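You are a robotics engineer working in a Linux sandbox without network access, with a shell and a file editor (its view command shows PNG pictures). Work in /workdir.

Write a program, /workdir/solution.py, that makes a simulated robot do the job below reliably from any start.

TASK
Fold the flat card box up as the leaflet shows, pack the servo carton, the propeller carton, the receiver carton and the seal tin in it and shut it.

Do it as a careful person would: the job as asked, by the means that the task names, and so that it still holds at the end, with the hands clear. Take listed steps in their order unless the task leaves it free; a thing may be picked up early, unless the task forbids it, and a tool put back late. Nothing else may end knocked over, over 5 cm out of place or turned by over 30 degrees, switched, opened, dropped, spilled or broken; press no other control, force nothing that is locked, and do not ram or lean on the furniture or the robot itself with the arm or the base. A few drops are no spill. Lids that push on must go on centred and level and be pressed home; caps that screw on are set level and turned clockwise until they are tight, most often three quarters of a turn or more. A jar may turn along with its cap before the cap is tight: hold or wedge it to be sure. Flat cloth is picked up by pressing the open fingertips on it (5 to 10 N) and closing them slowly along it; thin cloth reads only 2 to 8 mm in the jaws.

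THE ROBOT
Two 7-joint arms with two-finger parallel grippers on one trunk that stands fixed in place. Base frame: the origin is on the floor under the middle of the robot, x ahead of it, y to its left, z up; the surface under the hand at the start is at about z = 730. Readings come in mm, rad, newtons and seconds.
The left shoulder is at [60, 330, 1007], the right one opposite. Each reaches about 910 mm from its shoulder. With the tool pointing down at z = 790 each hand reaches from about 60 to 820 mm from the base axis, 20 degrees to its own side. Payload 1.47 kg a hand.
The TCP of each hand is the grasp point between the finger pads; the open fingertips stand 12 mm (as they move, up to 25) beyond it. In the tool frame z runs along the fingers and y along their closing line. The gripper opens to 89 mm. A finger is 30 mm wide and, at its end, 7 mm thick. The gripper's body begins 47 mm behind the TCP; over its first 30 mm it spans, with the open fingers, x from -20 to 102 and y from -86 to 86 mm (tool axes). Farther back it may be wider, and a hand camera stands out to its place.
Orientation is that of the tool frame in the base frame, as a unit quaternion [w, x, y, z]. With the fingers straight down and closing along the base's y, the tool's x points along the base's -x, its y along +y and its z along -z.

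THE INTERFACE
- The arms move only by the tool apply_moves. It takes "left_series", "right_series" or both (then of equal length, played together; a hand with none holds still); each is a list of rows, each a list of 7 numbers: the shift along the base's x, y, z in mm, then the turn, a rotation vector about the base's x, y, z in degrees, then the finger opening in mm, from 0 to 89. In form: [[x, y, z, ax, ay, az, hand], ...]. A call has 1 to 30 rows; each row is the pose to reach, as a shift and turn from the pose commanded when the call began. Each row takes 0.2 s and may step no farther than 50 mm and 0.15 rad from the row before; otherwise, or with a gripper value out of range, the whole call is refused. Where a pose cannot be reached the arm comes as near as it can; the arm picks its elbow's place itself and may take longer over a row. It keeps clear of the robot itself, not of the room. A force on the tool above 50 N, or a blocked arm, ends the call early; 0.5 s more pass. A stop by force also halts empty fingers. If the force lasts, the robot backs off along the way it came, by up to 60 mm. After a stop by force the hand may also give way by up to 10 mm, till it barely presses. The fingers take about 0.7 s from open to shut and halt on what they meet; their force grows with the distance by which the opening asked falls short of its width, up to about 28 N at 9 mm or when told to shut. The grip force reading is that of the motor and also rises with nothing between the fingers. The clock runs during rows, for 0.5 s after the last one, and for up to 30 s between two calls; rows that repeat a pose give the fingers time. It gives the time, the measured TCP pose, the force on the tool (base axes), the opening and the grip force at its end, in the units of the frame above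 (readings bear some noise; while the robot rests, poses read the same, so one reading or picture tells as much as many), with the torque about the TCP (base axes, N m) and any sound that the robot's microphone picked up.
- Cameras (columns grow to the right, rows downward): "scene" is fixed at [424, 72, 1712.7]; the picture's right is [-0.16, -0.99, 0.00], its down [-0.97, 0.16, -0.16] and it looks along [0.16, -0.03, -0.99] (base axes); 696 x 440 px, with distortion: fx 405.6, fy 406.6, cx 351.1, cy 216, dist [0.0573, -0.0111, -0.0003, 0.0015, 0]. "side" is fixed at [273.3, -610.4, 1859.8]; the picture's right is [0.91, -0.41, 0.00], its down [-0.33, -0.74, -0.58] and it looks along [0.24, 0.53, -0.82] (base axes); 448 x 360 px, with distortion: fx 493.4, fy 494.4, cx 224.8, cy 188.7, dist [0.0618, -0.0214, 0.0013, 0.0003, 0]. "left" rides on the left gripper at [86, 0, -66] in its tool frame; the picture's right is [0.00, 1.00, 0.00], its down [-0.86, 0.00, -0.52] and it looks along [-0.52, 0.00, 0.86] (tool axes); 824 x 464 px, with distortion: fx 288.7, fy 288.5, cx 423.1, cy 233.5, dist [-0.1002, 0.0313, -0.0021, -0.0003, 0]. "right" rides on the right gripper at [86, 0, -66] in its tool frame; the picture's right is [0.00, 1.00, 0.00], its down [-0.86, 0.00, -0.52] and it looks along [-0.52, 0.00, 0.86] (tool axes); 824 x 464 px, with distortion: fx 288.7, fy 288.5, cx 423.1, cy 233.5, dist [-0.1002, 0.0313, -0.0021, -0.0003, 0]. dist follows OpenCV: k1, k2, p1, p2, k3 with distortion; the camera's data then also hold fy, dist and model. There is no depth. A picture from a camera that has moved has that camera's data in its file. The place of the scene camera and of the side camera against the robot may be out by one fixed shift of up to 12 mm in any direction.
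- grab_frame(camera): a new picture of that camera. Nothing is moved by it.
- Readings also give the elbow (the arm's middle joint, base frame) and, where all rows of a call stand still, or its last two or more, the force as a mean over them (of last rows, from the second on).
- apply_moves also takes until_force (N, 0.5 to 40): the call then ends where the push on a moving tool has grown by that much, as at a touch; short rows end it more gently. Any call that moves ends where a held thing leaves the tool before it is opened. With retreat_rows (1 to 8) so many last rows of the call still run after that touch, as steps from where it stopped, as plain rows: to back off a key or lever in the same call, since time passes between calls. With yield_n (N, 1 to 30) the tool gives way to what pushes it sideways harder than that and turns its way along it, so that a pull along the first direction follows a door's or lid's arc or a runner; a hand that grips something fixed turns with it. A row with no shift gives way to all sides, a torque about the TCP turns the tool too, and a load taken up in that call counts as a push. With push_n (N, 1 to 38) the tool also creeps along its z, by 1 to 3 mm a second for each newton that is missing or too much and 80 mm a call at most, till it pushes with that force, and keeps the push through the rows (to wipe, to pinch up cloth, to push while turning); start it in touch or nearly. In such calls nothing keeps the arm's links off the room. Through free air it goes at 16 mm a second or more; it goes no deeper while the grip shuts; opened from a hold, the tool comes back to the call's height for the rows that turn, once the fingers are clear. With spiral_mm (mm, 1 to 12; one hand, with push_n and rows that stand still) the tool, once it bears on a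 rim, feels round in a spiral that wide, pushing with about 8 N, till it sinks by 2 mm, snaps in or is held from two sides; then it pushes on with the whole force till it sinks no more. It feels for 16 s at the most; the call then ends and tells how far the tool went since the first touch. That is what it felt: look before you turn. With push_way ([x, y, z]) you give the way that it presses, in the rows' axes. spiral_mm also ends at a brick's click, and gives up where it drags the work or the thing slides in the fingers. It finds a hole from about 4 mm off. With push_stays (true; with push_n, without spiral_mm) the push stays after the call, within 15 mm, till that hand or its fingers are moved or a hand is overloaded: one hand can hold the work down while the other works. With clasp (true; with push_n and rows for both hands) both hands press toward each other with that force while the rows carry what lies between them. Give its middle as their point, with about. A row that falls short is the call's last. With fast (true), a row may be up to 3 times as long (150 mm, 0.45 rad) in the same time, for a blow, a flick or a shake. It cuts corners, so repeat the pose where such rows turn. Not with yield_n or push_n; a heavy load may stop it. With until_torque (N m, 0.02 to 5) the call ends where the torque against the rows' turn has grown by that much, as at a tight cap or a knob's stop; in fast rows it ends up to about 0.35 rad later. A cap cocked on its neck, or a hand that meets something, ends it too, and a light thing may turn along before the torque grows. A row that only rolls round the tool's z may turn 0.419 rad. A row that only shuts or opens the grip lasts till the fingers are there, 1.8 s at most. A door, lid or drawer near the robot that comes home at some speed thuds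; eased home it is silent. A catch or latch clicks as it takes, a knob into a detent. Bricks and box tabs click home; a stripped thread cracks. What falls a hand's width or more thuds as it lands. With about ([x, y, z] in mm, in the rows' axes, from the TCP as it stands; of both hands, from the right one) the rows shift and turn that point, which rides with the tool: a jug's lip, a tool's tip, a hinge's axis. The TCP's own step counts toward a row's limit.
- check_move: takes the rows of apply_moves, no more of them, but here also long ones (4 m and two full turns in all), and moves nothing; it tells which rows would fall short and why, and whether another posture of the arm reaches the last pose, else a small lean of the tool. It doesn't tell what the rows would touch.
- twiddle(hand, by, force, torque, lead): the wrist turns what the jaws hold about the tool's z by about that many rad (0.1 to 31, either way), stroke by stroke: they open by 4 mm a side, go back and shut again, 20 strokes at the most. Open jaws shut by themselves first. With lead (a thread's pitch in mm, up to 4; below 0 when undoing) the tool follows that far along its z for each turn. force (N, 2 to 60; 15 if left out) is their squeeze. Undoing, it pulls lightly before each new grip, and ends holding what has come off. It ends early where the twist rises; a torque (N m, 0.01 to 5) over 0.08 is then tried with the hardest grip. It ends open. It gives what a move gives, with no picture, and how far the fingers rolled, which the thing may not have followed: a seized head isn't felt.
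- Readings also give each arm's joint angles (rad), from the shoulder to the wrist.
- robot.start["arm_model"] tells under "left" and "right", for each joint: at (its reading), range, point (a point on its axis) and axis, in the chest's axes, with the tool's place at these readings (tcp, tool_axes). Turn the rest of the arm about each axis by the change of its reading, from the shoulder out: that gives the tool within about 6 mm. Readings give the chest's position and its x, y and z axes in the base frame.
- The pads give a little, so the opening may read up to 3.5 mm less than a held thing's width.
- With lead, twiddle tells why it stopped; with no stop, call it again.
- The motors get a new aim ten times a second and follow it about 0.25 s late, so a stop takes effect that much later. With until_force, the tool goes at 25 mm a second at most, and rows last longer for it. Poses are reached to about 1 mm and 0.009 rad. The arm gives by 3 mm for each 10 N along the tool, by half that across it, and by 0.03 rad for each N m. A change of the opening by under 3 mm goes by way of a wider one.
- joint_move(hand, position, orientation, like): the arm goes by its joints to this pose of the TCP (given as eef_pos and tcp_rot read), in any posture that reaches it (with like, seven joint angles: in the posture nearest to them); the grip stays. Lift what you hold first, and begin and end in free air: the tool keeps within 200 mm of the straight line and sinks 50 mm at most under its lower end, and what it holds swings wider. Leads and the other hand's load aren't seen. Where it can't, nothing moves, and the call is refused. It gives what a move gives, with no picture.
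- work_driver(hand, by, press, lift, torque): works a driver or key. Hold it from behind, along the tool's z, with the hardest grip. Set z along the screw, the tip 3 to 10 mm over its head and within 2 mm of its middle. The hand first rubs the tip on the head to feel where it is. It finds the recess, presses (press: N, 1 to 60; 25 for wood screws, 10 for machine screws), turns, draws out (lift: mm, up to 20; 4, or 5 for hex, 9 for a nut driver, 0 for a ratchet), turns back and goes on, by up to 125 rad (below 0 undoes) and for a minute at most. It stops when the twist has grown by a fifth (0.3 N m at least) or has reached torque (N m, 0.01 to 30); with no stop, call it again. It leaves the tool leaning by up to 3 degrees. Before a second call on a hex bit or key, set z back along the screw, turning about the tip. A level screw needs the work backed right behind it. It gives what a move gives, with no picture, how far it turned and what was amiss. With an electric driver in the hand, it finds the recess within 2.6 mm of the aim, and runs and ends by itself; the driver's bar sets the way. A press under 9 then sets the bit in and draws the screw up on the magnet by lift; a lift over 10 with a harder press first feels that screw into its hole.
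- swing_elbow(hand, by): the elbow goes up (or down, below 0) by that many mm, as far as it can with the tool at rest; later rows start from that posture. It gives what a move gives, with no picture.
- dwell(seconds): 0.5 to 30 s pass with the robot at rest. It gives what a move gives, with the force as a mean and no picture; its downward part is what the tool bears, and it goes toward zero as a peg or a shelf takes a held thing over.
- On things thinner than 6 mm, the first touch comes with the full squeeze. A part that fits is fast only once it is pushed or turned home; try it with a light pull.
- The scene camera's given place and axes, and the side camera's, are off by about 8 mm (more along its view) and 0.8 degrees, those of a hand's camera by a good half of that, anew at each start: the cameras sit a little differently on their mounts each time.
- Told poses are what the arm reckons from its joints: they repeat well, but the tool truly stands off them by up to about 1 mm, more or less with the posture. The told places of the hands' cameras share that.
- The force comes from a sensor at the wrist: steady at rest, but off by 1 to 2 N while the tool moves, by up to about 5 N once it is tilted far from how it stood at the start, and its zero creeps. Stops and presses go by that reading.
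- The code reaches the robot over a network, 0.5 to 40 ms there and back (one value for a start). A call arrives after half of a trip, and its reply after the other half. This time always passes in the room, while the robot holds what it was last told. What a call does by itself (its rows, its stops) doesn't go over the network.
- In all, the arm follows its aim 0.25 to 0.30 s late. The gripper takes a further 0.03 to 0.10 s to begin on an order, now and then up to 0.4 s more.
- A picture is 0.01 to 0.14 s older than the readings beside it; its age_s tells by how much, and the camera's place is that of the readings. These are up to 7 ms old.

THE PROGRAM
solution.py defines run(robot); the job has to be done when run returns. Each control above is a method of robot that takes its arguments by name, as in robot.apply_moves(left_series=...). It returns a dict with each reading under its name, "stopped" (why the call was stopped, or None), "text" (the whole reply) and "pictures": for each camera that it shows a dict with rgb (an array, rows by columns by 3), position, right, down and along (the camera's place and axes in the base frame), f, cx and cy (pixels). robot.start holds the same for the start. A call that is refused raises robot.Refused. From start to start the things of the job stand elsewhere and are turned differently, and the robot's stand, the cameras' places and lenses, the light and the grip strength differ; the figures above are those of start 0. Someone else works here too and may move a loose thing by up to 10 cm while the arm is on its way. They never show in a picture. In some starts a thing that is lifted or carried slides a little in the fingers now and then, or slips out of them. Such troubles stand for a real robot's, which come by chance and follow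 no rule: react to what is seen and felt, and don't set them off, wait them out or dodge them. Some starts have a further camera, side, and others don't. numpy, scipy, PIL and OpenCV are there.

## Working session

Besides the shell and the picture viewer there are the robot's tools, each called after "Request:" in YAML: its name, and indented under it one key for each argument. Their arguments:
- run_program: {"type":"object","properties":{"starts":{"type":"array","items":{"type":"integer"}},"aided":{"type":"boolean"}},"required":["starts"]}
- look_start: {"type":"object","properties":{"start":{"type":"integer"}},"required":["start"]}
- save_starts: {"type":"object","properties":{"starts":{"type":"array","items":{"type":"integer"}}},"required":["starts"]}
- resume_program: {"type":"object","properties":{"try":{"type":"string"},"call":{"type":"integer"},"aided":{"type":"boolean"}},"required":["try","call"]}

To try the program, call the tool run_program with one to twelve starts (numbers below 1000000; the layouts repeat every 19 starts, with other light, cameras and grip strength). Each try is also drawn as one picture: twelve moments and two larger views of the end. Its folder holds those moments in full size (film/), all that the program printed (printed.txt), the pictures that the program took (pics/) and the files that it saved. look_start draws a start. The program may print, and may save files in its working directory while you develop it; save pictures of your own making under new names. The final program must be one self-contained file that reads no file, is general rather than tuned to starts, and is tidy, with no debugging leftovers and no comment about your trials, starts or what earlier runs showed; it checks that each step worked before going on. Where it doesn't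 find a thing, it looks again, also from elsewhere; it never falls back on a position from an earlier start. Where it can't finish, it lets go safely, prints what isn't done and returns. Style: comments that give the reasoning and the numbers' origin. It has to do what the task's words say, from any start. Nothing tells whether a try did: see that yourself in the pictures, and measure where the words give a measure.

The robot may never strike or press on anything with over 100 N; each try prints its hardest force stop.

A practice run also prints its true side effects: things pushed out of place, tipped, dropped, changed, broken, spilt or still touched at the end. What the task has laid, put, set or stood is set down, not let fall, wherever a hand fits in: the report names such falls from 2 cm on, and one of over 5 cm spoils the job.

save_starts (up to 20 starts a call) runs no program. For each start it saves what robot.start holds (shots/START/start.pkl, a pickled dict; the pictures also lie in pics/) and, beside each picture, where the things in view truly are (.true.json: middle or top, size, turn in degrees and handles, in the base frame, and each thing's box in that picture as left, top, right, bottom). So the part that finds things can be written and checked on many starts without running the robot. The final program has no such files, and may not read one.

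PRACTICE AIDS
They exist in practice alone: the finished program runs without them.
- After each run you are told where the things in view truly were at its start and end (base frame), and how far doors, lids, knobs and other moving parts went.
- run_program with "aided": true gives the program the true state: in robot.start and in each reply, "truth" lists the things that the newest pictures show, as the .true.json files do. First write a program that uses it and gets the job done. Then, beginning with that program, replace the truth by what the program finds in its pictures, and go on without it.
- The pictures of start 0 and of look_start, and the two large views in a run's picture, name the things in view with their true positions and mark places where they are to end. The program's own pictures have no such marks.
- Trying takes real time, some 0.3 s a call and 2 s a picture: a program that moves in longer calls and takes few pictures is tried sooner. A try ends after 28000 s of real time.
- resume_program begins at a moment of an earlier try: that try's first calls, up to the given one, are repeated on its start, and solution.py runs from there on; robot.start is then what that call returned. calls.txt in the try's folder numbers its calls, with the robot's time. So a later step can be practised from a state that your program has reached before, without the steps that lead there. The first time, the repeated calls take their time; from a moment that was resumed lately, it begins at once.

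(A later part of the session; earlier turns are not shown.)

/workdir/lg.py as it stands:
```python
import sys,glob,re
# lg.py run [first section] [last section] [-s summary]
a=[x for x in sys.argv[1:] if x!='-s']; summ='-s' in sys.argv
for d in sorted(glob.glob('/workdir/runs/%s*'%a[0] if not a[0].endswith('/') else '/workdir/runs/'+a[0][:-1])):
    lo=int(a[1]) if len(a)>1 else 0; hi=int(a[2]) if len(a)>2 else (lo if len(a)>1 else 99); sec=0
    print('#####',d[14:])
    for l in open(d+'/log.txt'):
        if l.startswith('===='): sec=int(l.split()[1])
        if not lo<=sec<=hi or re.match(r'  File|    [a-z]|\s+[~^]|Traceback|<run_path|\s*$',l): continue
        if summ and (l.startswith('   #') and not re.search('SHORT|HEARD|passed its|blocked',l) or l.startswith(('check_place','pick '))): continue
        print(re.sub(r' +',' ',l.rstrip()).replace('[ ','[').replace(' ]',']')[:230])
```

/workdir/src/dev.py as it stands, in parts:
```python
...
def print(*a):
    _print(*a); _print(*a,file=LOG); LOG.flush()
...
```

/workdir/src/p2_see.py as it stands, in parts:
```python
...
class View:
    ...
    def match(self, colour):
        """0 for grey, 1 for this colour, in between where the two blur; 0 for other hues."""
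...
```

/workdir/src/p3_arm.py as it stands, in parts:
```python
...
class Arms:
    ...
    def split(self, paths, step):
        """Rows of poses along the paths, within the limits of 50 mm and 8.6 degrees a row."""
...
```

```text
truly, at the start (base frame, mm): flat card box middle [565.0, 140.0, 731.0], turned -77.0 degrees; servo carton middle [359.0, 63.0, 740.0], turned 95.0 degrees; flat card box inside top [567.0, 141.0, 733.0], turned -77.0 degrees; propeller carton middle [797.0, -45.0, 739.0], turned -135.0 degrees; receiver carton middle [432.0, -139.0, 739.0], turned -169.0 degrees; seal tin middle [634.0, -46.0, 739.0], turned 33.0 degrees; flat card box right front ear middle [489.0, 12.0, 731.0], turned to -0.0 degrees (shut 90.0, open 0.0); flat card box right side middle [589.0, 35.0, 731.0], turned to 0.0 degrees (shut 90.0, open 0.0); flat card box left front ear middle [441.0, 223.0, 731.0], turned to -0.0 degrees (shut 90.0, open 0.0); flat card box inner wall middle [414.0, 106.0, 731.0], turned to 0.0 degrees (shut 90.0, open 0.0); flat card box wall top middle [440.0, 112.0, 731.0], turned to -0.0 degrees (shut 90.0, open 0.0); flat card box front wall middle [467.0, 118.0, 731.0], turned to -0.0 degrees (shut 90.0, open 0.0); flat card box left side middle [541.0, 246.0, 731.0], turned to 0.0 degrees (shut 90.0, open 0.0); club t-shirt middle [616.0, -384.0, 732.0], its own corners (two of the hem, then the upper outer ends) [[371.0, -239.0, 732.0], [400.0, -570.0, 732.0], [753.0, -626.0, 733.0], [709.0, -123.0, 733.0]], the middle of its top edge [818.0, -366.0, 732.0], 100% lying open; flat card box right back ear middle [686.0, 57.0, 731.0], turned to 0.0 degrees (shut 90.0, open 0.0); blue test lead middle [442.0, 441.0, 733.0]
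truly, at the end (base frame, mm): flat card box middle [424.0, 110.0, 731.0], turned -90.0 degrees; servo carton middle [396.0, 142.0, 743.0], turned 0.0 degrees; flat card box inside top [425.0, 110.0, 733.0], turned -90.0 degrees; propeller carton middle [455.0, 145.0, 742.0], turned -180.0 degrees; seal tin middle [455.0, 75.0, 742.0], turned -11.0 degrees; flat card box right lid wing middle [428.0, 31.0, 760.0], turned to 92.4 degrees (shut 90.0, open 0.0); flat card box left lid wing middle [428.0, 188.0, 760.0], turned to 92.1 degrees (shut 90.0, open 0.0); flat card box right side middle [423.0, 26.0, 756.0], turned to 89.7 degrees (shut 90.0, open 0.0); flat card box left side middle [424.0, 194.0, 756.0], turned to 89.6 degrees (shut 90.0, open 0.0); flat card box right back ear middle [497.0, 52.0, 756.0], turned to 89.4 degrees (shut 90.0, open 0.0); flat card box left back ear middle [497.0, 167.0, 756.0], turned to 89.4 degrees (shut 90.0, open 0.0); flat card box lid middle [431.0, 110.0, 778.0], turned to 93.6 degrees (shut 90.0, open 0.0); flat card box right front ear middle [350.0, 55.0, 756.0], turned to 89.6 degrees (shut 90.0, open 0.0); flat card box left front ear middle [350.0, 165.0, 756.0], turned to 89.6 degrees (shut 90.0, open 0.0); flat card box wall top middle [350.0, 110.0, 780.0], turned to 87.1 degrees (shut 90.0, open 0.0); flat card box lid flap middle [358.0, 110.0, 757.0], turned to 86.1 degrees (shut 90.0, open 0.0)
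truly, parts that move: flat card box right front ear turns from 90 (shut) to 0 (open) degrees: -0 at the start, -27.9 to 149.3 on the way, 89.6 at the end; flat card box right side turns from 90 (shut) to 0 (open) degrees: 0 at the start, 0 to 146.4 on the way, 89.7 at the end; flat card box left front ear turns from 90 (shut) to 0 (open) degrees: -0 at the start, -27.9 to 146.5 on the way, 89.6 at the end; flat card box inner wall turns from 90 (shut) to 0 (open) degrees: 0 at the start, 0 to 109.7 on the way, 92 at the end; flat card box wall top turns from 90 (shut) to 0 (open) degrees: -0 at the start, -0 to 98 on the way, 87.1 at the end; flat card box front wall turns from 90 (shut) to 0 (open) degrees: -0 at the start, -0 to 90.6 on the way, 89.4 at the end; flat card box left side turns from 90 (shut) to 0 (open) degrees: 0 at the start, 0 to 146.6 on the way, 89.6 at the end; flat card box right back ear turns from 90 (shut) to 0 (open) degrees: 0 at the start, -27.9 to 153.1 on the way, 89.4 at the end
ALL DONE
end calls 430 t=1010 real 1814

start 38: the program ran to its end; ended at 940 s after 400 calls; force stops 0; side effects: none; picture: runs/048_start38/film.png
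truly, at the start (base frame, mm): flat card box middle [508.0, 117.0, 731.0], turned -85.0 degrees; servo carton middle [469.0, -164.0, 740.0], turned -42.0 degrees; flat card box inside top [510.0, 117.0, 733.0], turned -85.0 degrees; propeller carton middle [607.0, -109.0, 739.0], turned -103.0 degrees; receiver carton middle [793.0, -35.0, 739.0], turned 106.0 degrees; seal tin middle [678.0, -80.0, 739.0], turned 170.0 degrees; flat card box front wall middle [408.0, 108.0, 731.0], turned to -0.0 degrees (shut 90.0, open 0.0); flat card box left front ear middle [396.0, 216.0, 731.0], turned to -0.0 degrees (shut 90.0, open 0.0); flat card box wall top middle [380.0, 106.0, 731.0], turned to -0.0 degrees (shut 90.0, open 0.0); flat card box left side middle [498.0, 225.0, 731.0], turned to 0.0 degrees (shut 90.0, open 0.0); flat card box inner wall middle [353.0, 103.0, 731.0], turned to 0.0 degrees (shut 90.0, open 0.0); flat card box right front ear middle [416.0, 0.0, 731.0], turned to -0.0 degrees (shut 90.0, open 0.0); flat card box right side middle [518.0, 10.0, 731.0], turned to 0.0 degrees (shut 90.0, open 0.0); flat card box back wall middle [608.0, 126.0, 731.0], turned to -0.0 degrees (shut 90.0, open 0.0); flat card box left back ear middle [598.0, 234.0, 731.0], turned to 0.0 degrees (shut 90.0, open 0.0); blue test plug middle [537.0, 367.0, 736.0], turned 90.0 degrees
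truly, at the end (base frame, mm): flat card box middle [429.0, 110.0, 731.0], turned -90.0 degrees; servo carton middle [402.0, 143.0, 743.0], turned 0.0 degrees; flat card box inside top [431.0, 110.0, 733.0], turned -90.0 degrees; propeller carton middle [461.0, 145.0, 742.0], turned -90.0 degrees; receiver carton middle [402.0, 79.0, 742.0], turned 0.0 degrees; seal tin middle [461.0, 75.0, 742.0], turned 155.0 degrees; flat card box right lid wing middle [433.0, 31.0, 760.0], turned to 90.8 degrees (shut 90.0, open 0.0); flat card box left lid wing middle [434.0, 188.0, 760.0], turned to 93.7 degrees (shut 90.0, open 0.0); flat card box right side middle [429.0, 26.0, 756.0], turned to 90.0 degrees (shut 90.0, open 0.0); flat card box left side middle [429.0, 194.0, 756.0], turned to 89.7 degrees (shut 90.0, open 0.0); flat card box right back ear middle [503.0, 53.0, 755.0], turned to 89.4 degrees (shut 90.0, open 0.0); flat card box lid middle [436.0, 110.0, 779.0], turned to 93.2 degrees (shut 90.0, open 0.0); flat card box left back ear middle [503.0, 167.0, 756.0], turned to 89.4 degrees (shut 90.0, open 0.0); flat card box right front ear middle [356.0, 55.0, 756.0], turned to 89.6 degrees (shut 90.0, open 0.0); flat card box left front ear middle [356.0, 165.0, 756.0], turned to 89.6 degrees (shut 90.0, open 0.0); flat card box wall top middle [356.0, 110.0, 780.0], turned to 85.3 degrees (shut 90.0, open 0.0)
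truly, parts that move: flat card box front wall turns from 90 (shut) to 0 (open) degrees: -0 at the start, -0 to 90.6 on the way, 89.4 at the end; flat card box left front ear turns from 90 (shut) to 0 (open) degrees: -0 at the start, -27.9 to 147.1 on the way, 89.6 at the end; flat card box wall top turns from 90 (shut) to 0 (open) degrees: -0 at the start, -0 to 97.7 on the way, 85.3 at the end; flat card box left side turns from 90 (shut) to 0 (open) degrees: 0 at the start, 0 to 146.6 on the way, 89.7 at the end; flat card box inner wall turns from 90 (shut) to 0 (open) degrees: 0 at the start, 0 to 109.2 on the way, 93.9 at the end; flat card box right front ear turns from 90 (shut) to 0 (open) degrees: -0 at the start, -27.9 to 149.4 on the way, 89.6 at the end; flat card box right side turns from 90 (shut) to 0 (open) degrees: 0 at the start, 0 to 146.7 on the way, 90 at the end; flat card box back wall turns from 90 (shut) to 0 (open) degrees: -0 at the start, -0.1 to 90.5 on the way, 87.4 at the end
ALL DONE
end calls 400 t=940 real 1623

start 41: the program ran to its end; ended at 950 s after 410 calls; force stops 0; side effects: none; picture: runs/048_start41/film.png
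truly, at the start (base frame, mm): flat card box middle [399.0, 28.0, 731.0], turned -99.0 degrees; servo carton middle [384.0, -225.0, 740.0], turned 179.0 degrees; flat card box inside top [401.0, 28.0, 733.0], turned -99.0 degrees; propeller carton middle [438.0, -156.0, 739.0], turned -107.0 degrees; receiver carton middle [551.0, -195.0, 739.0], turned 49.0 degrees; seal tin middle [712.0, -149.0, 739.0], turned -67.0 degrees; flat card box left side middle [416.0, 135.0, 731.0], turned to 0.0 degrees (shut 90.0, open 0.0); flat card box left back ear middle [515.0, 119.0, 731.0], turned to 0.0 degrees (shut 90.0, open 0.0); flat card box back wall middle [499.0, 13.0, 731.0], turned to -0.0 degrees (shut 90.0, open 0.0); flat card box left lid wing middle [611.0, 94.0, 731.0], turned to 0.0 degrees (shut 90.0, open 0.0); flat card box left front ear middle [315.0, 151.0, 731.0], turned to -0.0 degrees (shut 90.0, open 0.0); flat card box front wall middle [300.0, 44.0, 731.0], turned to -0.0 degrees (shut 90.0, open 0.0); flat card box lid middle [593.0, -2.0, 731.0], turned to -0.0 degrees (shut 90.0, open 0.0); flat card box right side middle [383.0, -79.0, 731.0], turned to 0.0 degrees (shut 90.0, open 0.0); flat card box right back ear middle [482.0, -94.0, 731.0], turned to 0.0 degrees (shut 90.0, open 0.0); blue test plug middle [487.0, 267.0, 736.0], turned 90.0 degrees
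truly, at the end (base frame, mm): flat card box middle [425.0, 27.0, 731.0], turned -90.0 degrees; servo carton middle [397.0, 59.0, 743.0], turned 180.0 degrees; flat card box inside top [426.0, 27.0, 733.0], turned -90.0 degrees; propeller carton middle [457.0, 61.0, 742.0], turned -90.0 degrees; seal tin middle [456.0, -9.0, 742.0], turned -77.0 degrees; flat card box left lid wing middle [429.0, 105.0, 761.0], turned to 93.1 degrees (shut 90.0, open 0.0); flat card box right lid wing middle [429.0, -52.0, 761.0], turned to 91.1 degrees (shut 90.0, open 0.0); flat card box left side middle [425.0, 111.0, 756.0], turned to 89.6 degrees (shut 90.0, open 0.0); flat card box right side middle [425.0, -57.0, 756.0], turned to 89.7 degrees (shut 90.0, open 0.0); flat card box left back ear middle [498.0, 84.0, 756.0], turned to 89.4 degrees (shut 90.0, open 0.0); flat card box right back ear middle [498.0, -30.0, 756.0], turned to 89.4 degrees (shut 90.0, open 0.0); flat card box lid middle [432.0, 27.0, 779.0], turned to 92.9 degrees (shut 90.0, open 0.0); flat card box left front ear middle [351.0, 82.0, 756.0], turned to 89.6 degrees (shut 90.0, open 0.0); flat card box right front ear middle [351.0, -28.0, 756.0], turned to 89.6 degrees (shut 90.0, open 0.0); blue test plug middle [487.0, 267.0, 736.0], turned 90.0 degrees; flat card box wall top middle [351.0, 27.0, 780.0], turned to 87.0 degrees (shut 90.0, open 0.0)
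truly, parts that move: flat card box left side turns from 90 (shut) to 0 (open) degrees: 0 at the start, 0 to 146.9 on the way, 89.6 at the end; flat card box left back ear turns from 90 (shut) to 0 (open) degrees: 0 at the start, -28.6 to 150.5 on the way, 89.4 at the end; flat card box back wall turns from 90 (shut) to 0 (open) degrees: -0 at the start, -0.1 to 90.5 on the way, 87.4 at the end; flat card box left lid wing turns from 90 (shut) to 0 (open) degrees: 0 at the start, 0 to 155.6 on the way, 93.1 at the end; flat card box left front ear turns from 90 (shut) to 0 (open) degrees: -0 at the start, -28.7 to 149 on the way, 89.6 at the end; flat card box front wall turns from 90 (shut) to 0 (open) degrees: -0 at the start, -0 to 90.6 on the way, 89.4 at the end; flat card box lid turns from 90 (shut) to 0 (open) degrees: -0 at the start, -0.5 to 92.9 on the way, 92.9 at the end; flat card box right side turns from 90 (shut) to 0 (open) degrees: 0 at the start, 0 to 148.1 on the way, 89.7 at the end
ALL DONE
end calls 410 t=950 real 1702

start 43: the program ran to its end; ended at 933 s after 401 calls; force stops 0; side effects: none; picture: runs/048_start43/film.png
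truly, at the start (base frame, mm): flat card box middle [424.0, 156.0, 731.0], turned -75.0 degrees; servo carton middle [282.0, -158.0, 740.0], turned 179.0 degrees; flat card box inside top [426.0, 156.0, 733.0], turned -75.0 degrees; propeller carton middle [406.0, -58.0, 739.0], turned -86.0 degrees; receiver carton middle [595.0, 0.0, 739.0], turned 20.0 degrees; seal tin middle [561.0, -84.0, 739.0], turned -161.0 degrees; flat card box left back ear middle [493.0, 286.0, 731.0], turned to 0.0 degrees (shut 90.0, open 0.0); flat card box back wall middle [522.0, 182.0, 731.0], turned to -0.0 degrees (shut 90.0, open 0.0); flat card box left side middle [396.0, 260.0, 731.0], turned to 0.0 degrees (shut 90.0, open 0.0); blue test plug middle [437.0, 367.0, 736.0], turned 90.0 degrees; flat card box left lid wing middle [591.0, 302.0, 731.0], turned to 0.0 degrees (shut 90.0, open 0.0); flat card box lid middle [614.0, 207.0, 731.0], turned to 0.0 degrees (shut 90.0, open 0.0); blue test plug middle [437.0, 413.0, 736.0], turned 90.0 degrees; flat card box right back ear middle [549.0, 78.0, 731.0], turned to 0.0 degrees (shut 90.0, open 0.0); flat card box left front ear middle [297.0, 234.0, 731.0], turned to -0.0 degrees (shut 90.0, open 0.0); flat card box front wall middle [327.0, 130.0, 731.0], turned to -0.0 degrees (shut 90.0, open 0.0)
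truly, at the end (base frame, mm): flat card box middle [424.0, 110.0, 731.0], turned -90.0 degrees; flat card box inside top [426.0, 110.0, 733.0], turned -90.0 degrees; propeller carton middle [456.0, 147.0, 742.0], turned -90.0 degrees; receiver carton middle [397.0, 79.0, 742.0], turned 0.0 degrees; seal tin middle [455.0, 76.0, 742.0], turned 173.0 degrees; flat card box right lid wing middle [429.0, 31.0, 761.0], turned to 91.5 degrees (shut 90.0, open 0.0); flat card box left lid wing middle [429.0, 188.0, 761.0], turned to 92.6 degrees (shut 90.0, open 0.0); flat card box right side middle [424.0, 26.0, 756.0], turned to 90.2 degrees (shut 90.0, open 0.0); flat card box left side middle [424.0, 194.0, 756.0], turned to 89.3 degrees (shut 90.0, open 0.0); flat card box lid middle [432.0, 110.0, 780.0], turned to 92.5 degrees (shut 90.0, open 0.0); flat card box right back ear middle [498.0, 53.0, 755.0], turned to 89.4 degrees (shut 90.0, open 0.0); flat card box left back ear middle [498.0, 167.0, 756.0], turned to 89.4 degrees (shut 90.0, open 0.0); flat card box right front ear middle [351.0, 55.0, 755.0], turned to 89.6 degrees (shut 90.0, open 0.0); flat card box left front ear middle [351.0, 165.0, 756.0], turned to 89.6 degrees (shut 90.0, open 0.0); flat card box wall top middle [351.0, 110.0, 780.0], turned to 85.0 degrees (shut 90.0, open 0.0); blue test plug middle [437.0, 367.0, 736.0], turned 90.0 degrees
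truly, parts that move: flat card box left back ear turns from 90 (shut) to 0 (open) degrees: 0 at the start, -29.8 to 152.7 on the way, 89.4 at the end; flat card box back wall turns from 90 (shut) to 0 (open) degrees: -0 at the start, -0.3 to 90.5 on the way, 87.4 at the end; flat card box left side turns from 90 (shut) to 0 (open) degrees: 0 at the start, 0 to 147.1 on the way, 89.3 at the end; flat card box left lid wing turns from 90 (shut) to 0 (open) degrees: 0 at the start, 0 to 154.8 on the way, 92.6 at the end; flat card box lid turns from 90 (shut) to 0 (open) degrees: 0 at the start, -0.5 to 92.5 on the way, 92.5 at the end; flat card box right back ear turns from 90 (shut) to 0 (open) degrees: 0 at the start, -27.9 to 151.3 on the way, 89.4 at the end; flat card box left front ear turns from 90 (shut) to 0 (open) degrees: -0 at the start, -29.8 to 150.1 on the way, 89.6 at the end; flat card box front wall turns from 90 (shut) to 0 (open) degrees: -0 at the start, -0 to 90.6 on the way, 89.4 at the end
ALL DONE
end calls 401 t=933 real 1689
```

```bash
cd /workdir; mkdir -p good; cp solution.py good/sol_048_dev.py; cp -r src good/src_048; for s in 46 54 56; do echo "## $s"; python3 lg.py 048_start$s/ | grep -B7 -A12 "^Trying" | cut -c1-175; done; for s in 55 41 43; do python3 lg.py 048_start$s/ 7 7 | grep -A1 check_packing; done; python3 lg.py 048_ -s | grep -E "SHORT|STOP" | cut -c1-150
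```

```text
## 46
 #149 351s curl_front:1168 R[-189. 13. 19.1] w45 F[-9.5 -1.8 2.2]
 #150 356s curl_front:1170 R[-139.6 11.6 72.1] w44 F[-2.8 -0.1 1.7]
 #151 359s curl_front:1170 R[-103.9 11.2 77.1] w44 F[-2.3 -0. 2.6]
 #152 362s curl_front:1171 R[-214.7 12.7 81.4] w45 F[0.5 -0.5 0.7]
 #153 362s raise_front:1180 R[-215.2 13.1 100.4] w45 F[0.3 -0.5 0.4]
 #154 366s raise_front:1180 R[-220.6 -25.4 109.9] w45 F[0.1 -0.5 0.7]
check_place #155 q0.59 [461.1 138.9 0.5] err None
Trying again: the box has moved
 #156 368s withdraw:935 L[36.7 0.2 15.3] w70 F[-0.3 -0.7 -0.5] STOP stopped in row 4 (left hand): the held thing left the tool; the commanded pose is now the measured one
 #157 370s withdraw:935 L[62. -1.6 80.6] w70 F[-0.5 0.3 -0.6]
 #158 371s look:690 L[61.9 -1.4 200.7] w70 F[-0.4 0.3 -0.6] R[-219.8 -25.3 199.2] w45 F[0.2 -0.5 0.4] E40/8
 #159 375s look:690 L[0.5 150.4 199.8] w87 F[0.2 -0. 0.1] R[0.4 -149.8 199.9] w88 F[0.2 -0.5 0.8] E-15/17
look #161 q1.00 [465.2 139.6 0.2] err None FW=20 IW=30 LS=82 LFE=87 LBE=89 RS=81 RFE=86 RBE=89
 #162 381s pin:961 L[56.7 -0.6 73.1] w70 F[-0.5 0.1 -0.4] E51/17
check_place #163 q0.99 [464.6 138.6 0.5] err None
 #164 382s pin:963 L[33.3 0. 13.2] w70 F[-0.3 0.2 -0.5] E57/17
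 #165 384s pin:964 L[31.1 -0. 7.7] w71 F[-1.1 0.5 8.8] E56/17
 #166 385s pin:965 L[31.3 -0.6 7.2] w74 F[-6.4 2.9 21.8] E57/18
check_place #167 q0.90 [464.9 138.3 0.5] err None
 #168 389s raise_front:1180 R[-221.4 -25. 109.5] w45 F[-0.2 -0.4 0.7]
## 54
 #330 786s put:869 R[30.8 -34.6 10.1] w52 F[0.1 0.3 0.1]
 #331 787s put:870 R[30.8 -34.8 79.4] w52 F[-0.1 -0.2 0.]
 #332 788s pick:828 R[30.7 -35.1 199.8] w52 F[0.1 0.4 0.]
 #333 792s pick:828 R[290.7 -206.3 57.9] w55 F[0.1 0.2 0.1]
 #335 793s pick:843 R[291. -207.3 34.] w55 F[0.1 0.1 0.3]
 #336 795s pick:844 R[292.2 -207.2 17.9] w55 F[-0.5 0.3 1.2]
pick #336 serv [401.4 -110.8 -94.1] rece [664.4 -116.5 0.2] prop [597. -180.3 -8.] seal [403.7 54.9 -104.9]
Trying again: the fingers came down on something at the receiver carton
 #337 797s withdraw:935 R[291.7 -207.6 98.1] w55 F[0.2 0.3 0.1]
 #338 798s look:690 L[-0.6 240.6 199.8] w89 F[0.3 -0. 0.1] R[291.8 -207.3 200.4] w55 F[-0.1 0.1 0.] E29/-29
 #339 802s look:690 L[-0. 150.1 200.2] w89 F[0.4 0.4 -0.] R[0.2 -149.9 198.1] w86 F[-0.2 0.3 -0.] E1/17
look #341 q0.99 [372.5 90.2 0.2] err None FW=87 WT=89 IW=90 BW=40 FL=71 LS=87 LFE=90 LBE=88 LW=92 RS=92 RFE=90 RBE=90 RW=87
 #342 805s pack:1341 L[-0.3 239.9 199.3] w89 F[0.5 0.4 -0.2]
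 #343 807s check_packing:1291 R[0.3 26.2 149.7] w86 F[-0.1 0.1 0.]
check_packing #344 serv [401.4 -110.8 -94.1] rece [697.1 -156.3 -0.5] prop [597. -180.3 -8.] seal [402.2 54.7 0.5]
loose ['servo carton', 'receiver carton', 'propeller carton']
 #345 809s pack:1334 L[0.4 239.6 200.2] w89 F[0.3 0.2 -0.1]
 #346 810s pick:828 R[0.2 26.2 197.7] w86 F[-0.2 0.4 -0.7]
 #347 814s pick:828 R[323.5 -247.5 58.] w56 F[0. 0.2 0.3]
 #349 816s pick:843 R[324.3 -248.8 34.2] w56 F[-0.3 0.3 0.]
## 56
 #346 808s pick:843 R[-97.6 -237.2 33.6] w61 F[-0.5 -0.3 0.5]
 #347 810s pick:844 R[-97.7 -236.8 8.7] w61 F[-0.2 -0. 0.4]
 #348 812s pick:846 R[-97.7 -236.9 5.5] w40 F[-0.2 -0.2 0.6]
pick #348 serv [273.4 -16.6 -65.2] rece [343.3 188.7 0.] prop [402.2 255.8 -90.] seal [402.3 185.8 -120.]
 #349 816s carry:853 R[-27.7 -214.2 36.6] w40 F[-0.2 -0.4 -0.3]
check_place #350 q0.99 [371.2 220.9 -0.] err None
 #351 819s carry:853 R[-26.1 -13.7 73.7] w0 F[0.2 0.5 0.1] STOP stopped in row 11 (right hand): the held thing left the tool; the commanded pose is now the measured one
Trying again: stopped in row 11 (right hand): the held thing left the tool; the commanded pose is now the measured one
 #352 821s withdraw:935 R[-27.3 -15.4 152.6] w0 F[-0.3 -0.1 0.3]
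 #353 822s look:690 L[-0.6 240.3 200.4] w89 F[-0.4 -0.2 0.] R[-27.5 -15.5 199.7] w0 F[-0.1 -0.3 0.4] E13/-4
 #354 826s look:690 L[-0.9 148.9 200.] w89 F[-0.4 -0.4 -0.2] R[0.1 -149.4 200.1] w89 F[-0.2 -0.2 0.4] E-10/-10
look #356 q0.98 [372. 220.8 0.1] err None FW=86 WT=89 IW=90 BW=39 FL=71 LS=90 LFE=90 LBE=91 LW=89 RS=91 RFE=90 RBE=93 RW=82
 #357 828s pack:1341 L[0. 240.4 200.] w89 F[-0.3 0.1 0.1]
 #358 831s check_packing:1291 R[-0.3 25.8 149.6] w89 F[-0.2 -0.1 0.3]
check_packing #359 serv [273.4 -16.6 -65.2] rece [341.8 187.3 0.3] prop [401.8 255.5 0.4] seal [401.9 183.9 0.6]
loose ['servo carton']
 #360 833s pack:1334 L[0.2 240.2 199.9] w89 F[-0.4 -0.5 -0.]
 #361 834s pick:828 R[-0.3 25.2 200.2] w89 F[-0.1 0. 0.]
 #362 839s pick:828 R[-72.9 -167.1 199.7] w69 F[-0.1 -0.1 0.3]
 #363 842s pick:828 R[-99.3 -237.8 59.1] w62 F[-0.2 -0.3 0.4]
 #389 907s check_packing:1291 R[30.3 35.3 199.1] w54 F[0.8 1. -0.3]
 #390 911s check_packing:1291 R[0.1 26.3 149.3] w88 F[0.5 0.9 -0.2]
check_packing #391 rece [350.2 108.7 1.] prop [408.6 176.3 1.1] seal [409.1 105.1 -1.1] serv [349.9 172.9 1.1]
loose []
 #367 847s check_packing:1291 R[-28.2 -31.6 199.9] w40 F[0.2 -0.3 -0.5]
 #368 850s check_packing:1291 R[0.1 25.8 149.2] w89 F[0.6 -0.1 0.1]
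check_packing #369 serv [343.5 61.4 0.7] rece [345.1 -5.3 0.5] prop [404.9 62.7 1.4] seal [402.7 -9.1 0.3]
loose []
 #361 833s check_packing:1291 R[-27.9 32. 200.1] w47 F[0.6 -0.2 0.3]
 #362 837s check_packing:1291 R[-0.3 26.2 149.4] w89 F[0.8 -0. 0.4]
check_packing #363 serv [343.3 191.1 0.6] rece [342.9 125.8 0.6] prop [400.8 193.9 -1.1] seal [400.1 123.3 0.]
loose []
 #275 658s feel_table:1020 L[325.3 37.8 180.7] w0 F[0.5 0.4 -0.4] E-0/-2 SHORT left row 15 (row 15: the arm is stretched; short by 6.0 mm and 0.035 ra
 #276 658s feel_table:1020 L[325.7 37.9 180.] w0 F[0.4 0.4 0.] E-0/-2 SHORT left row 1 (row 1: the arm is stretched; short by 6.0 mm and 0.035 rad)
 #387 889s shut_lid:1375 L[262.7 5.8 198.3] w0 F[0.4 -0.1 -0.1] E-1/6 SHORT left row 12 (row 12: the arm is stretched; short by 10.0 mm and 0.035 rad)
 #388 890s shut_lid:1375 L[262.6 5.8 198.3] w0 F[0.4 -0.2 0.2] E-1/6 SHORT left row 1 (row 1: the arm is stretched; short by 11.0 mm and 0.052 rad)
```

```bash
cd /workdir; python3 lg.py 048_start56/ 7 7 | tail -36 | cut -c1-170; ls runs/048_start56/pics | grep png | tail -22 | tr '\n' ' '; python3 lg.py 048_start46/ 4 4 | sed -n '/Trying/,$p' | tail -32 | cut -c1-150
```

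```text
 #357 828s pack:1341 L[0. 240.4 200.] w89 F[-0.3 0.1 0.1]
 #358 831s check_packing:1291 R[-0.3 25.8 149.6] w89 F[-0.2 -0.1 0.3]
check_packing #359 serv [273.4 -16.6 -65.2] rece [341.8 187.3 0.3] prop [401.8 255.5 0.4] seal [401.9 183.9 0.6]
loose ['servo carton']
 #360 833s pack:1334 L[0.2 240.2 199.9] w89 F[-0.4 -0.5 -0.]
 #361 834s pick:828 R[-0.3 25.2 200.2] w89 F[-0.1 0. 0.]
 #362 839s pick:828 R[-72.9 -167.1 199.7] w69 F[-0.1 -0.1 0.3]
 #363 842s pick:828 R[-99.3 -237.8 59.1] w62 F[-0.2 -0.3 0.4]
 #365 844s pick:828 R[-99. -237.4 200.] w62 F[-0.1 -0.2 0.4]
 #366 847s pick:828 R[-27. -124.3 61.4] w76 F[-0.2 -0.4 0.4]
 #368 848s pick:843 R[-28. -126.7 36.] w76 F[-0.1 -0.4 0.5]
 #369 850s pick:844 R[-28.6 -125.8 10.9] w76 F[-0. -0.1 0.6]
 #370 852s pick:846 R[-28.4 -125.5 6.9] w54 F[-0.4 -0.7 2.2]
pick #370 serv [344.1 94.5 -0.1] rece [341.8 187.3 0.3] prop [401.8 255.5 0.4] seal [401.9 183.9 0.6]
 #371 856s carry:853 R[-29.1 -296.7 34.2] w54 F[-0.1 0.1 0.2]
 #372 857s carry:853 R[-28.9 -296.6 31.2] w54 F[-0.1 -0.1 0.1]
 #373 860s put:868 R[-28.5 -296.6 13.9] w54 F[-0.3 -0.5 1.5]
 #374 861s put:869 R[-28.5 -296.5 15.2] w61 F[-0. -0.1 0.7]
 #375 863s put:870 R[-28.5 -296.9 77.2] w61 F[0.2 -0.2 0.5]
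 #376 864s pick:828 R[-29.1 -296.8 200.] w61 F[0.2 -0.3 0.5]
 #377 868s pick:828 R[-29.2 -296.9 58.2] w61 F[0.1 -0.2 0.5]
 #379 870s pick:843 R[-27.6 -297.3 34.7] w61 F[-0. -0.2 0.7]
 #380 871s pick:844 R[-27.6 -296.7 10.1] w61 F[-0. -0.1 0.7]
 #381 873s pick:846 R[-27.7 -296.8 6.8] w40 F[-0. -0.1 0.7]
pick #381 serv [344.5 -76.5 -90.1] rece [341.8 187.3 0.3] prop [401.8 255.5 0.4] seal [401.9 183.9 0.6]
 #382 877s carry:853 R[-27.8 -214.3 37.2] w40 F[-0. -0.3 0.3]
check_place #383 q0.98 [371.5 220.9 -0.] err None
 #384 880s carry:853 R[-28.4 32.6 73.5] w40 F[0.1 -0.1 0.]
 #385 881s carry:853 R[-28.2 32.2 34.5] w40 F[0.2 -0.1 0.2]
 #386 884s put:868 R[-27.8 32.5 12.5] w40 F[0.4 -0.1 0.5]
 #387 885s put:869 R[-27.8 32.5 13.3] w47 F[0.1 -0.2 0.6]
 #388 887s put:870 R[-27.3 32.2 79.9] w47 F[0.2 0. 0.5]
 #389 888s check_packing:1291 R[-27.9 32.2 200.3] w47 F[0.2 -0.1 0.8]
 #390 892s check_packing:1291 R[0.2 26.8 149.8] w89 F[0.1 -0.1 0.5]
check_packing #391 serv [343.2 253. 0.3] rece [342. 187.5 0.1] prop [402. 255.5 0.5] seal [402.1 184. 0.2]
loose []
354_right.png 359_left.png 368_right.png 371_right.png 374_right.png 379_left.png 389_right.png 394_left.png 399_left.png 400_right.png 403_right.png 408_right.png 411_right.png 423_right.png 428_left.png 436_right.png 440_right.png 448_left.png 449_right.png 453_left.png 475_left.png 476_right.png  #159 375s look:690 L[0.5 150.4 199.8] w87 F[0.2 -0. 0.1] R[0.4 -149.8 199.9] w88 F[0.2 -0.5 0.8] E-15/17
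look #161 q1.00 [465.2 139.6 0.2] err None FW=20 IW=30 LS=82 LFE=87 LBE=89 RS=81 RFE=86 RBE=89
 #162 381s pin:961 L[56.7 -0.6 73.1] w70 F[-0.5 0.1 -0.4] E51/17
check_place #163 q0.99 [464.6 138.6 0.5] err None
 #164 382s pin:963 L[33.3 0. 13.2] w70 F[-0.3 0.2 -0.5] E57/17
 #165 384s pin:964 L[31.1 -0. 7.7] w71 F[-1.1 0.5 8.8] E56/17
 #166 385s pin:965 L[31.3 -0.6 7.2] w74 F[-6.4 2.9 21.8] E57/18
check_place #167 q0.90 [464.9 138.3 0.5] err None
 #168 389s raise_front:1180 R[-221.4 -25. 109.5] w45 F[-0.2 -0.4 0.7]
check_place #169 q0.96 [465.2 138.2 0.2] err None
 #170 390s raise_front:1190 R[-221. -25. 29.2] w45 F[0.3 -0.5 1.1]
 #171 395s raise_front:1191 R[-104.1 -24.8 77.2] w45 F[-1.1 -0.4 1.3]
 #172 398s raise_front:1191 R[-62.7 -24.6 61.4] w45 F[0. 0.1 3.5]
 #173 402s roll_front:1205 R[-61.4 -24.7 16.6] w30 F[0.3 0.3 6.]
 #174 404s roll_front:1206 R[-65.1 -25.5 16.2] w23 F[1.3 1. 1.3] STOP stopped in row 3 (right hand): the held thing left the tool; the commanded pose 
 #175 404s roll_front:1206 R[-66. -25.7 16.] w23 F[5. -0.3 3.6]
 #176 406s roll_front:1209 R[-68.2 -25.8 17.2] w18 F[9.6 1.1 2.1]
 #177 407s roll_front:1213 R[-68.1 -25.4 12.5] w21 F[4.8 -0.3 5.8]
 #178 409s roll_front:1214 R[-72.1 -25.3 13.2] w10 F[5.6 -1.5 8.3]
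 #179 410s seat_tabs:1224 R[-72.1 -25.2 13.1] w10 F[2.1 0.7 0.6]
 #180 411s withdraw:935 L[38.6 1. 19.3] w70 F[0. 0. 0.3] STOP stopped in row 4 (left hand): the held thing left the tool; the commanded pose is now th
 #181 413s withdraw:935 L[59.1 0.4 79.5] w70 F[-0.4 0.2 -0.6]
 #182 416s seat_tabs:1227 L[-72.8 60.1 85.2] w0 F[0. 0.6 -0.2]
 #183 417s seat_tabs:1229 L[-72.5 55.4 59.1] w0 F[0. 0.5 -0.2]
 #184 419s seat_tabs:1231 L[-71.9 55.6 54.6] w0 F[-3.4 0.5 15.4] HEARD click, click
 #185 421s seat_tabs:1234 R[-72.7 -25.5 12.8] w25 F[0.3 -0.2 0.9]
 #186 422s release:971 R[-73. -25. 85.4] w25 F[0.1 -0.5 1.]
 #187 424s withdraw:935 L[-72.7 112.1 105.2] w0 F[-0.2 0.9 -0.6]
 #188 425s look:690 L[-73.3 111.9 207.1] w0 F[-0.2 0.6 -0.4] R[-73. -25.7 199.2] w25 F[0.1 -0.8 0.6] E-46/10
 #189 429s look:690 L[0.2 149.6 199.4] w89 F[0.5 0.2 0.1] R[-0. -150.1 200.] w89 F[0.3 -0.4 0.9] E-135/3
 #190 431s elbow_up:631 E-9/3
look #192 q1.00 [465.9 139.9 -0.6] err None FW=88 WT=90 IW=90 LS=89 LFE=90 LBE=90 RS=91 RFE=90 RBE=90
```

```bash
cd /workdir; cat > marg.py <<'EOF'
import sys,glob,re,collections,numpy as np
for d in sorted(glob.glob('/workdir/runs/%s*'%sys.argv[1])):
    L=open(d+'/log.txt').read().split('\n'); sec=0; ql=[];qc=[];fm=(0,'');puts=[];ang={};eb=0;rg=0
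    for i,l in enumerate(L):
        if l.startswith('===='): sec=int(l.split()[1])
        m=re.match(r'(look|check_place|plan_places) #(\d+) q([\d.]+)',l)
        if m: (qc if m[1]=='check_place' else ql).append((float(m[3]),sec))
        if l.startswith('look'): ang.update({(sec,k):int(v) for k,v in re.findall(r'(\w+)=(-?\d+)',l)})
        if 'elbow_up' in l and sec: eb+=1
        for f in re.findall(r'F\[([^\]]+)\]',l):
            n=np.linalg.norm([float(x) for x in f.split()])
            if n>fm[0]: fm=(round(n),l.split()[2])
        if re.search(r' put:\d+',l) and sec==7 and re.search(r' put:\d+',L[i+1]) and re.search(r' put:\d+',L[i+2]): puts.append(re.search(r'R\[([^\]]+)\]',l)[1].split()[2])
    g=lambda s,k: ang.get((s,k))
    print(d[18:],'look',sorted(ql)[:2],'chk',sorted(qc)[:2],'F',fm,'put',*puts,'elb',eb,'S',g(2,'LS'),g(2,'RS'),'E',min(g(3,k) or 0 for k in('LFE','LBE','RFE','RBE')),'TR',g(5,'TR'),'W',g(6,'LW'),g(6,'RW'),g(6,'FL'),'end',g(8,'BW'),g(8,'LID'))
EOF
python3 marg.py 048
```

```text
start38 look [(0.0, 0), (0.91, 2)] chk [(0.66, 4), (0.86, 2)] F (23, 'pin:965') put 9.1 9.7 9.2 9.2 elb 3 S 88 89 E 86 TR 39 W 93 86 72 end 87 91
start41 look [(0.0, 0), (0.91, 2)] chk [(0.74, 2), (0.75, 2)] F (24, 'pin:965') put 9.6 9.7 8.7 9.2 elb 4 S 88 89 E 86 TR 39 W 91 88 70 end 87 92
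start43 look [(0.0, 0), (0.91, 2)] chk [(0.79, 4), (0.92, 4)] F (24, 'pin:965') put 9.7 9.3 8.2 9. elb 2 S 88 89 E 87 TR 37 W 90 90 73 end 87 91
start44 look [(0.0, 0), (0.9, 2)] chk [(0.84, 2), (0.86, 4)] F (25, 'pin:965') put 8.5 9.1 8.8 9.2 elb 2 S 89 88 E 87 TR 37 W 97 87 70 end 87 92
start45 look [(0.0, 0), (0.91, 2)] chk [(0.8, 2), (0.83, 2)] F (25, 'pin:965') put 9.5 9.4 9.8 9.6 elb 1 S 89 89 E 87 TR 36 W 93 86 71 end 88 91
start46 look [(0.0, 0), (0.9, 2)] chk [(0.59, 4), (0.9, 4)] F (24, 'pin:965') put 9.4 8.4 8.8 9.7 elb 2 S 86 89 E 86 TR 38 W 91 89 72 end 87 91
start48 look [(0.0, 0), (0.9, 2)] chk [(0.83, 4), (0.92, 4)] F (25, 'pin:965') put 9. 9.8 9.1 10. elb 1 S 89 89 E 86 TR 42 W 93 89 74 end 88 91
start50 look [(0.0, 0), (0.89, 2)] chk [(0.79, 2), (0.79, 2)] F (25, 'pin:965') put 9.1 8.6 9.6 8.9 elb 2 S 89 88 E 87 TR 37 W 92 87 70 end 87 92
start52 look [(0.0, 0), (0.91, 2)] chk [(0.82, 4), (0.93, 2)] F (25, 'pin:965') put 10. 8.6 8.7 8.8 elb 1 S 87 88 E 87 TR 39 W 92 89 70 end 87 91
start54 look [(0.0, 0), (0.9, 2)] chk [(0.84, 4), (0.92, 4)] F (24, 'pin:965') put 9.1 9.6 9.2 9.4 elb 1 S 86 90 E 87 TR 42 W 92 88 71 end 87 91
start55 look [(0.0, 0), (0.93, 2)] chk [(0.86, 2), (0.86, 4)] F (25, 'pin:965') put 8.7 8.8 9.1 12.1 9.8 elb 2 S 87 89 E 86 TR 40 W 93 90 70 end 87 91
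start56 look [(0.0, 0), (0.9, 2)] chk [(0.79, 4), (0.86, 4)] F (26, 'pin:965') put 10.9 9.4 16.4 13.9 12.5 elb 1 S 86 89 E 86 TR 41 W 90 84 71 end 87 92
```

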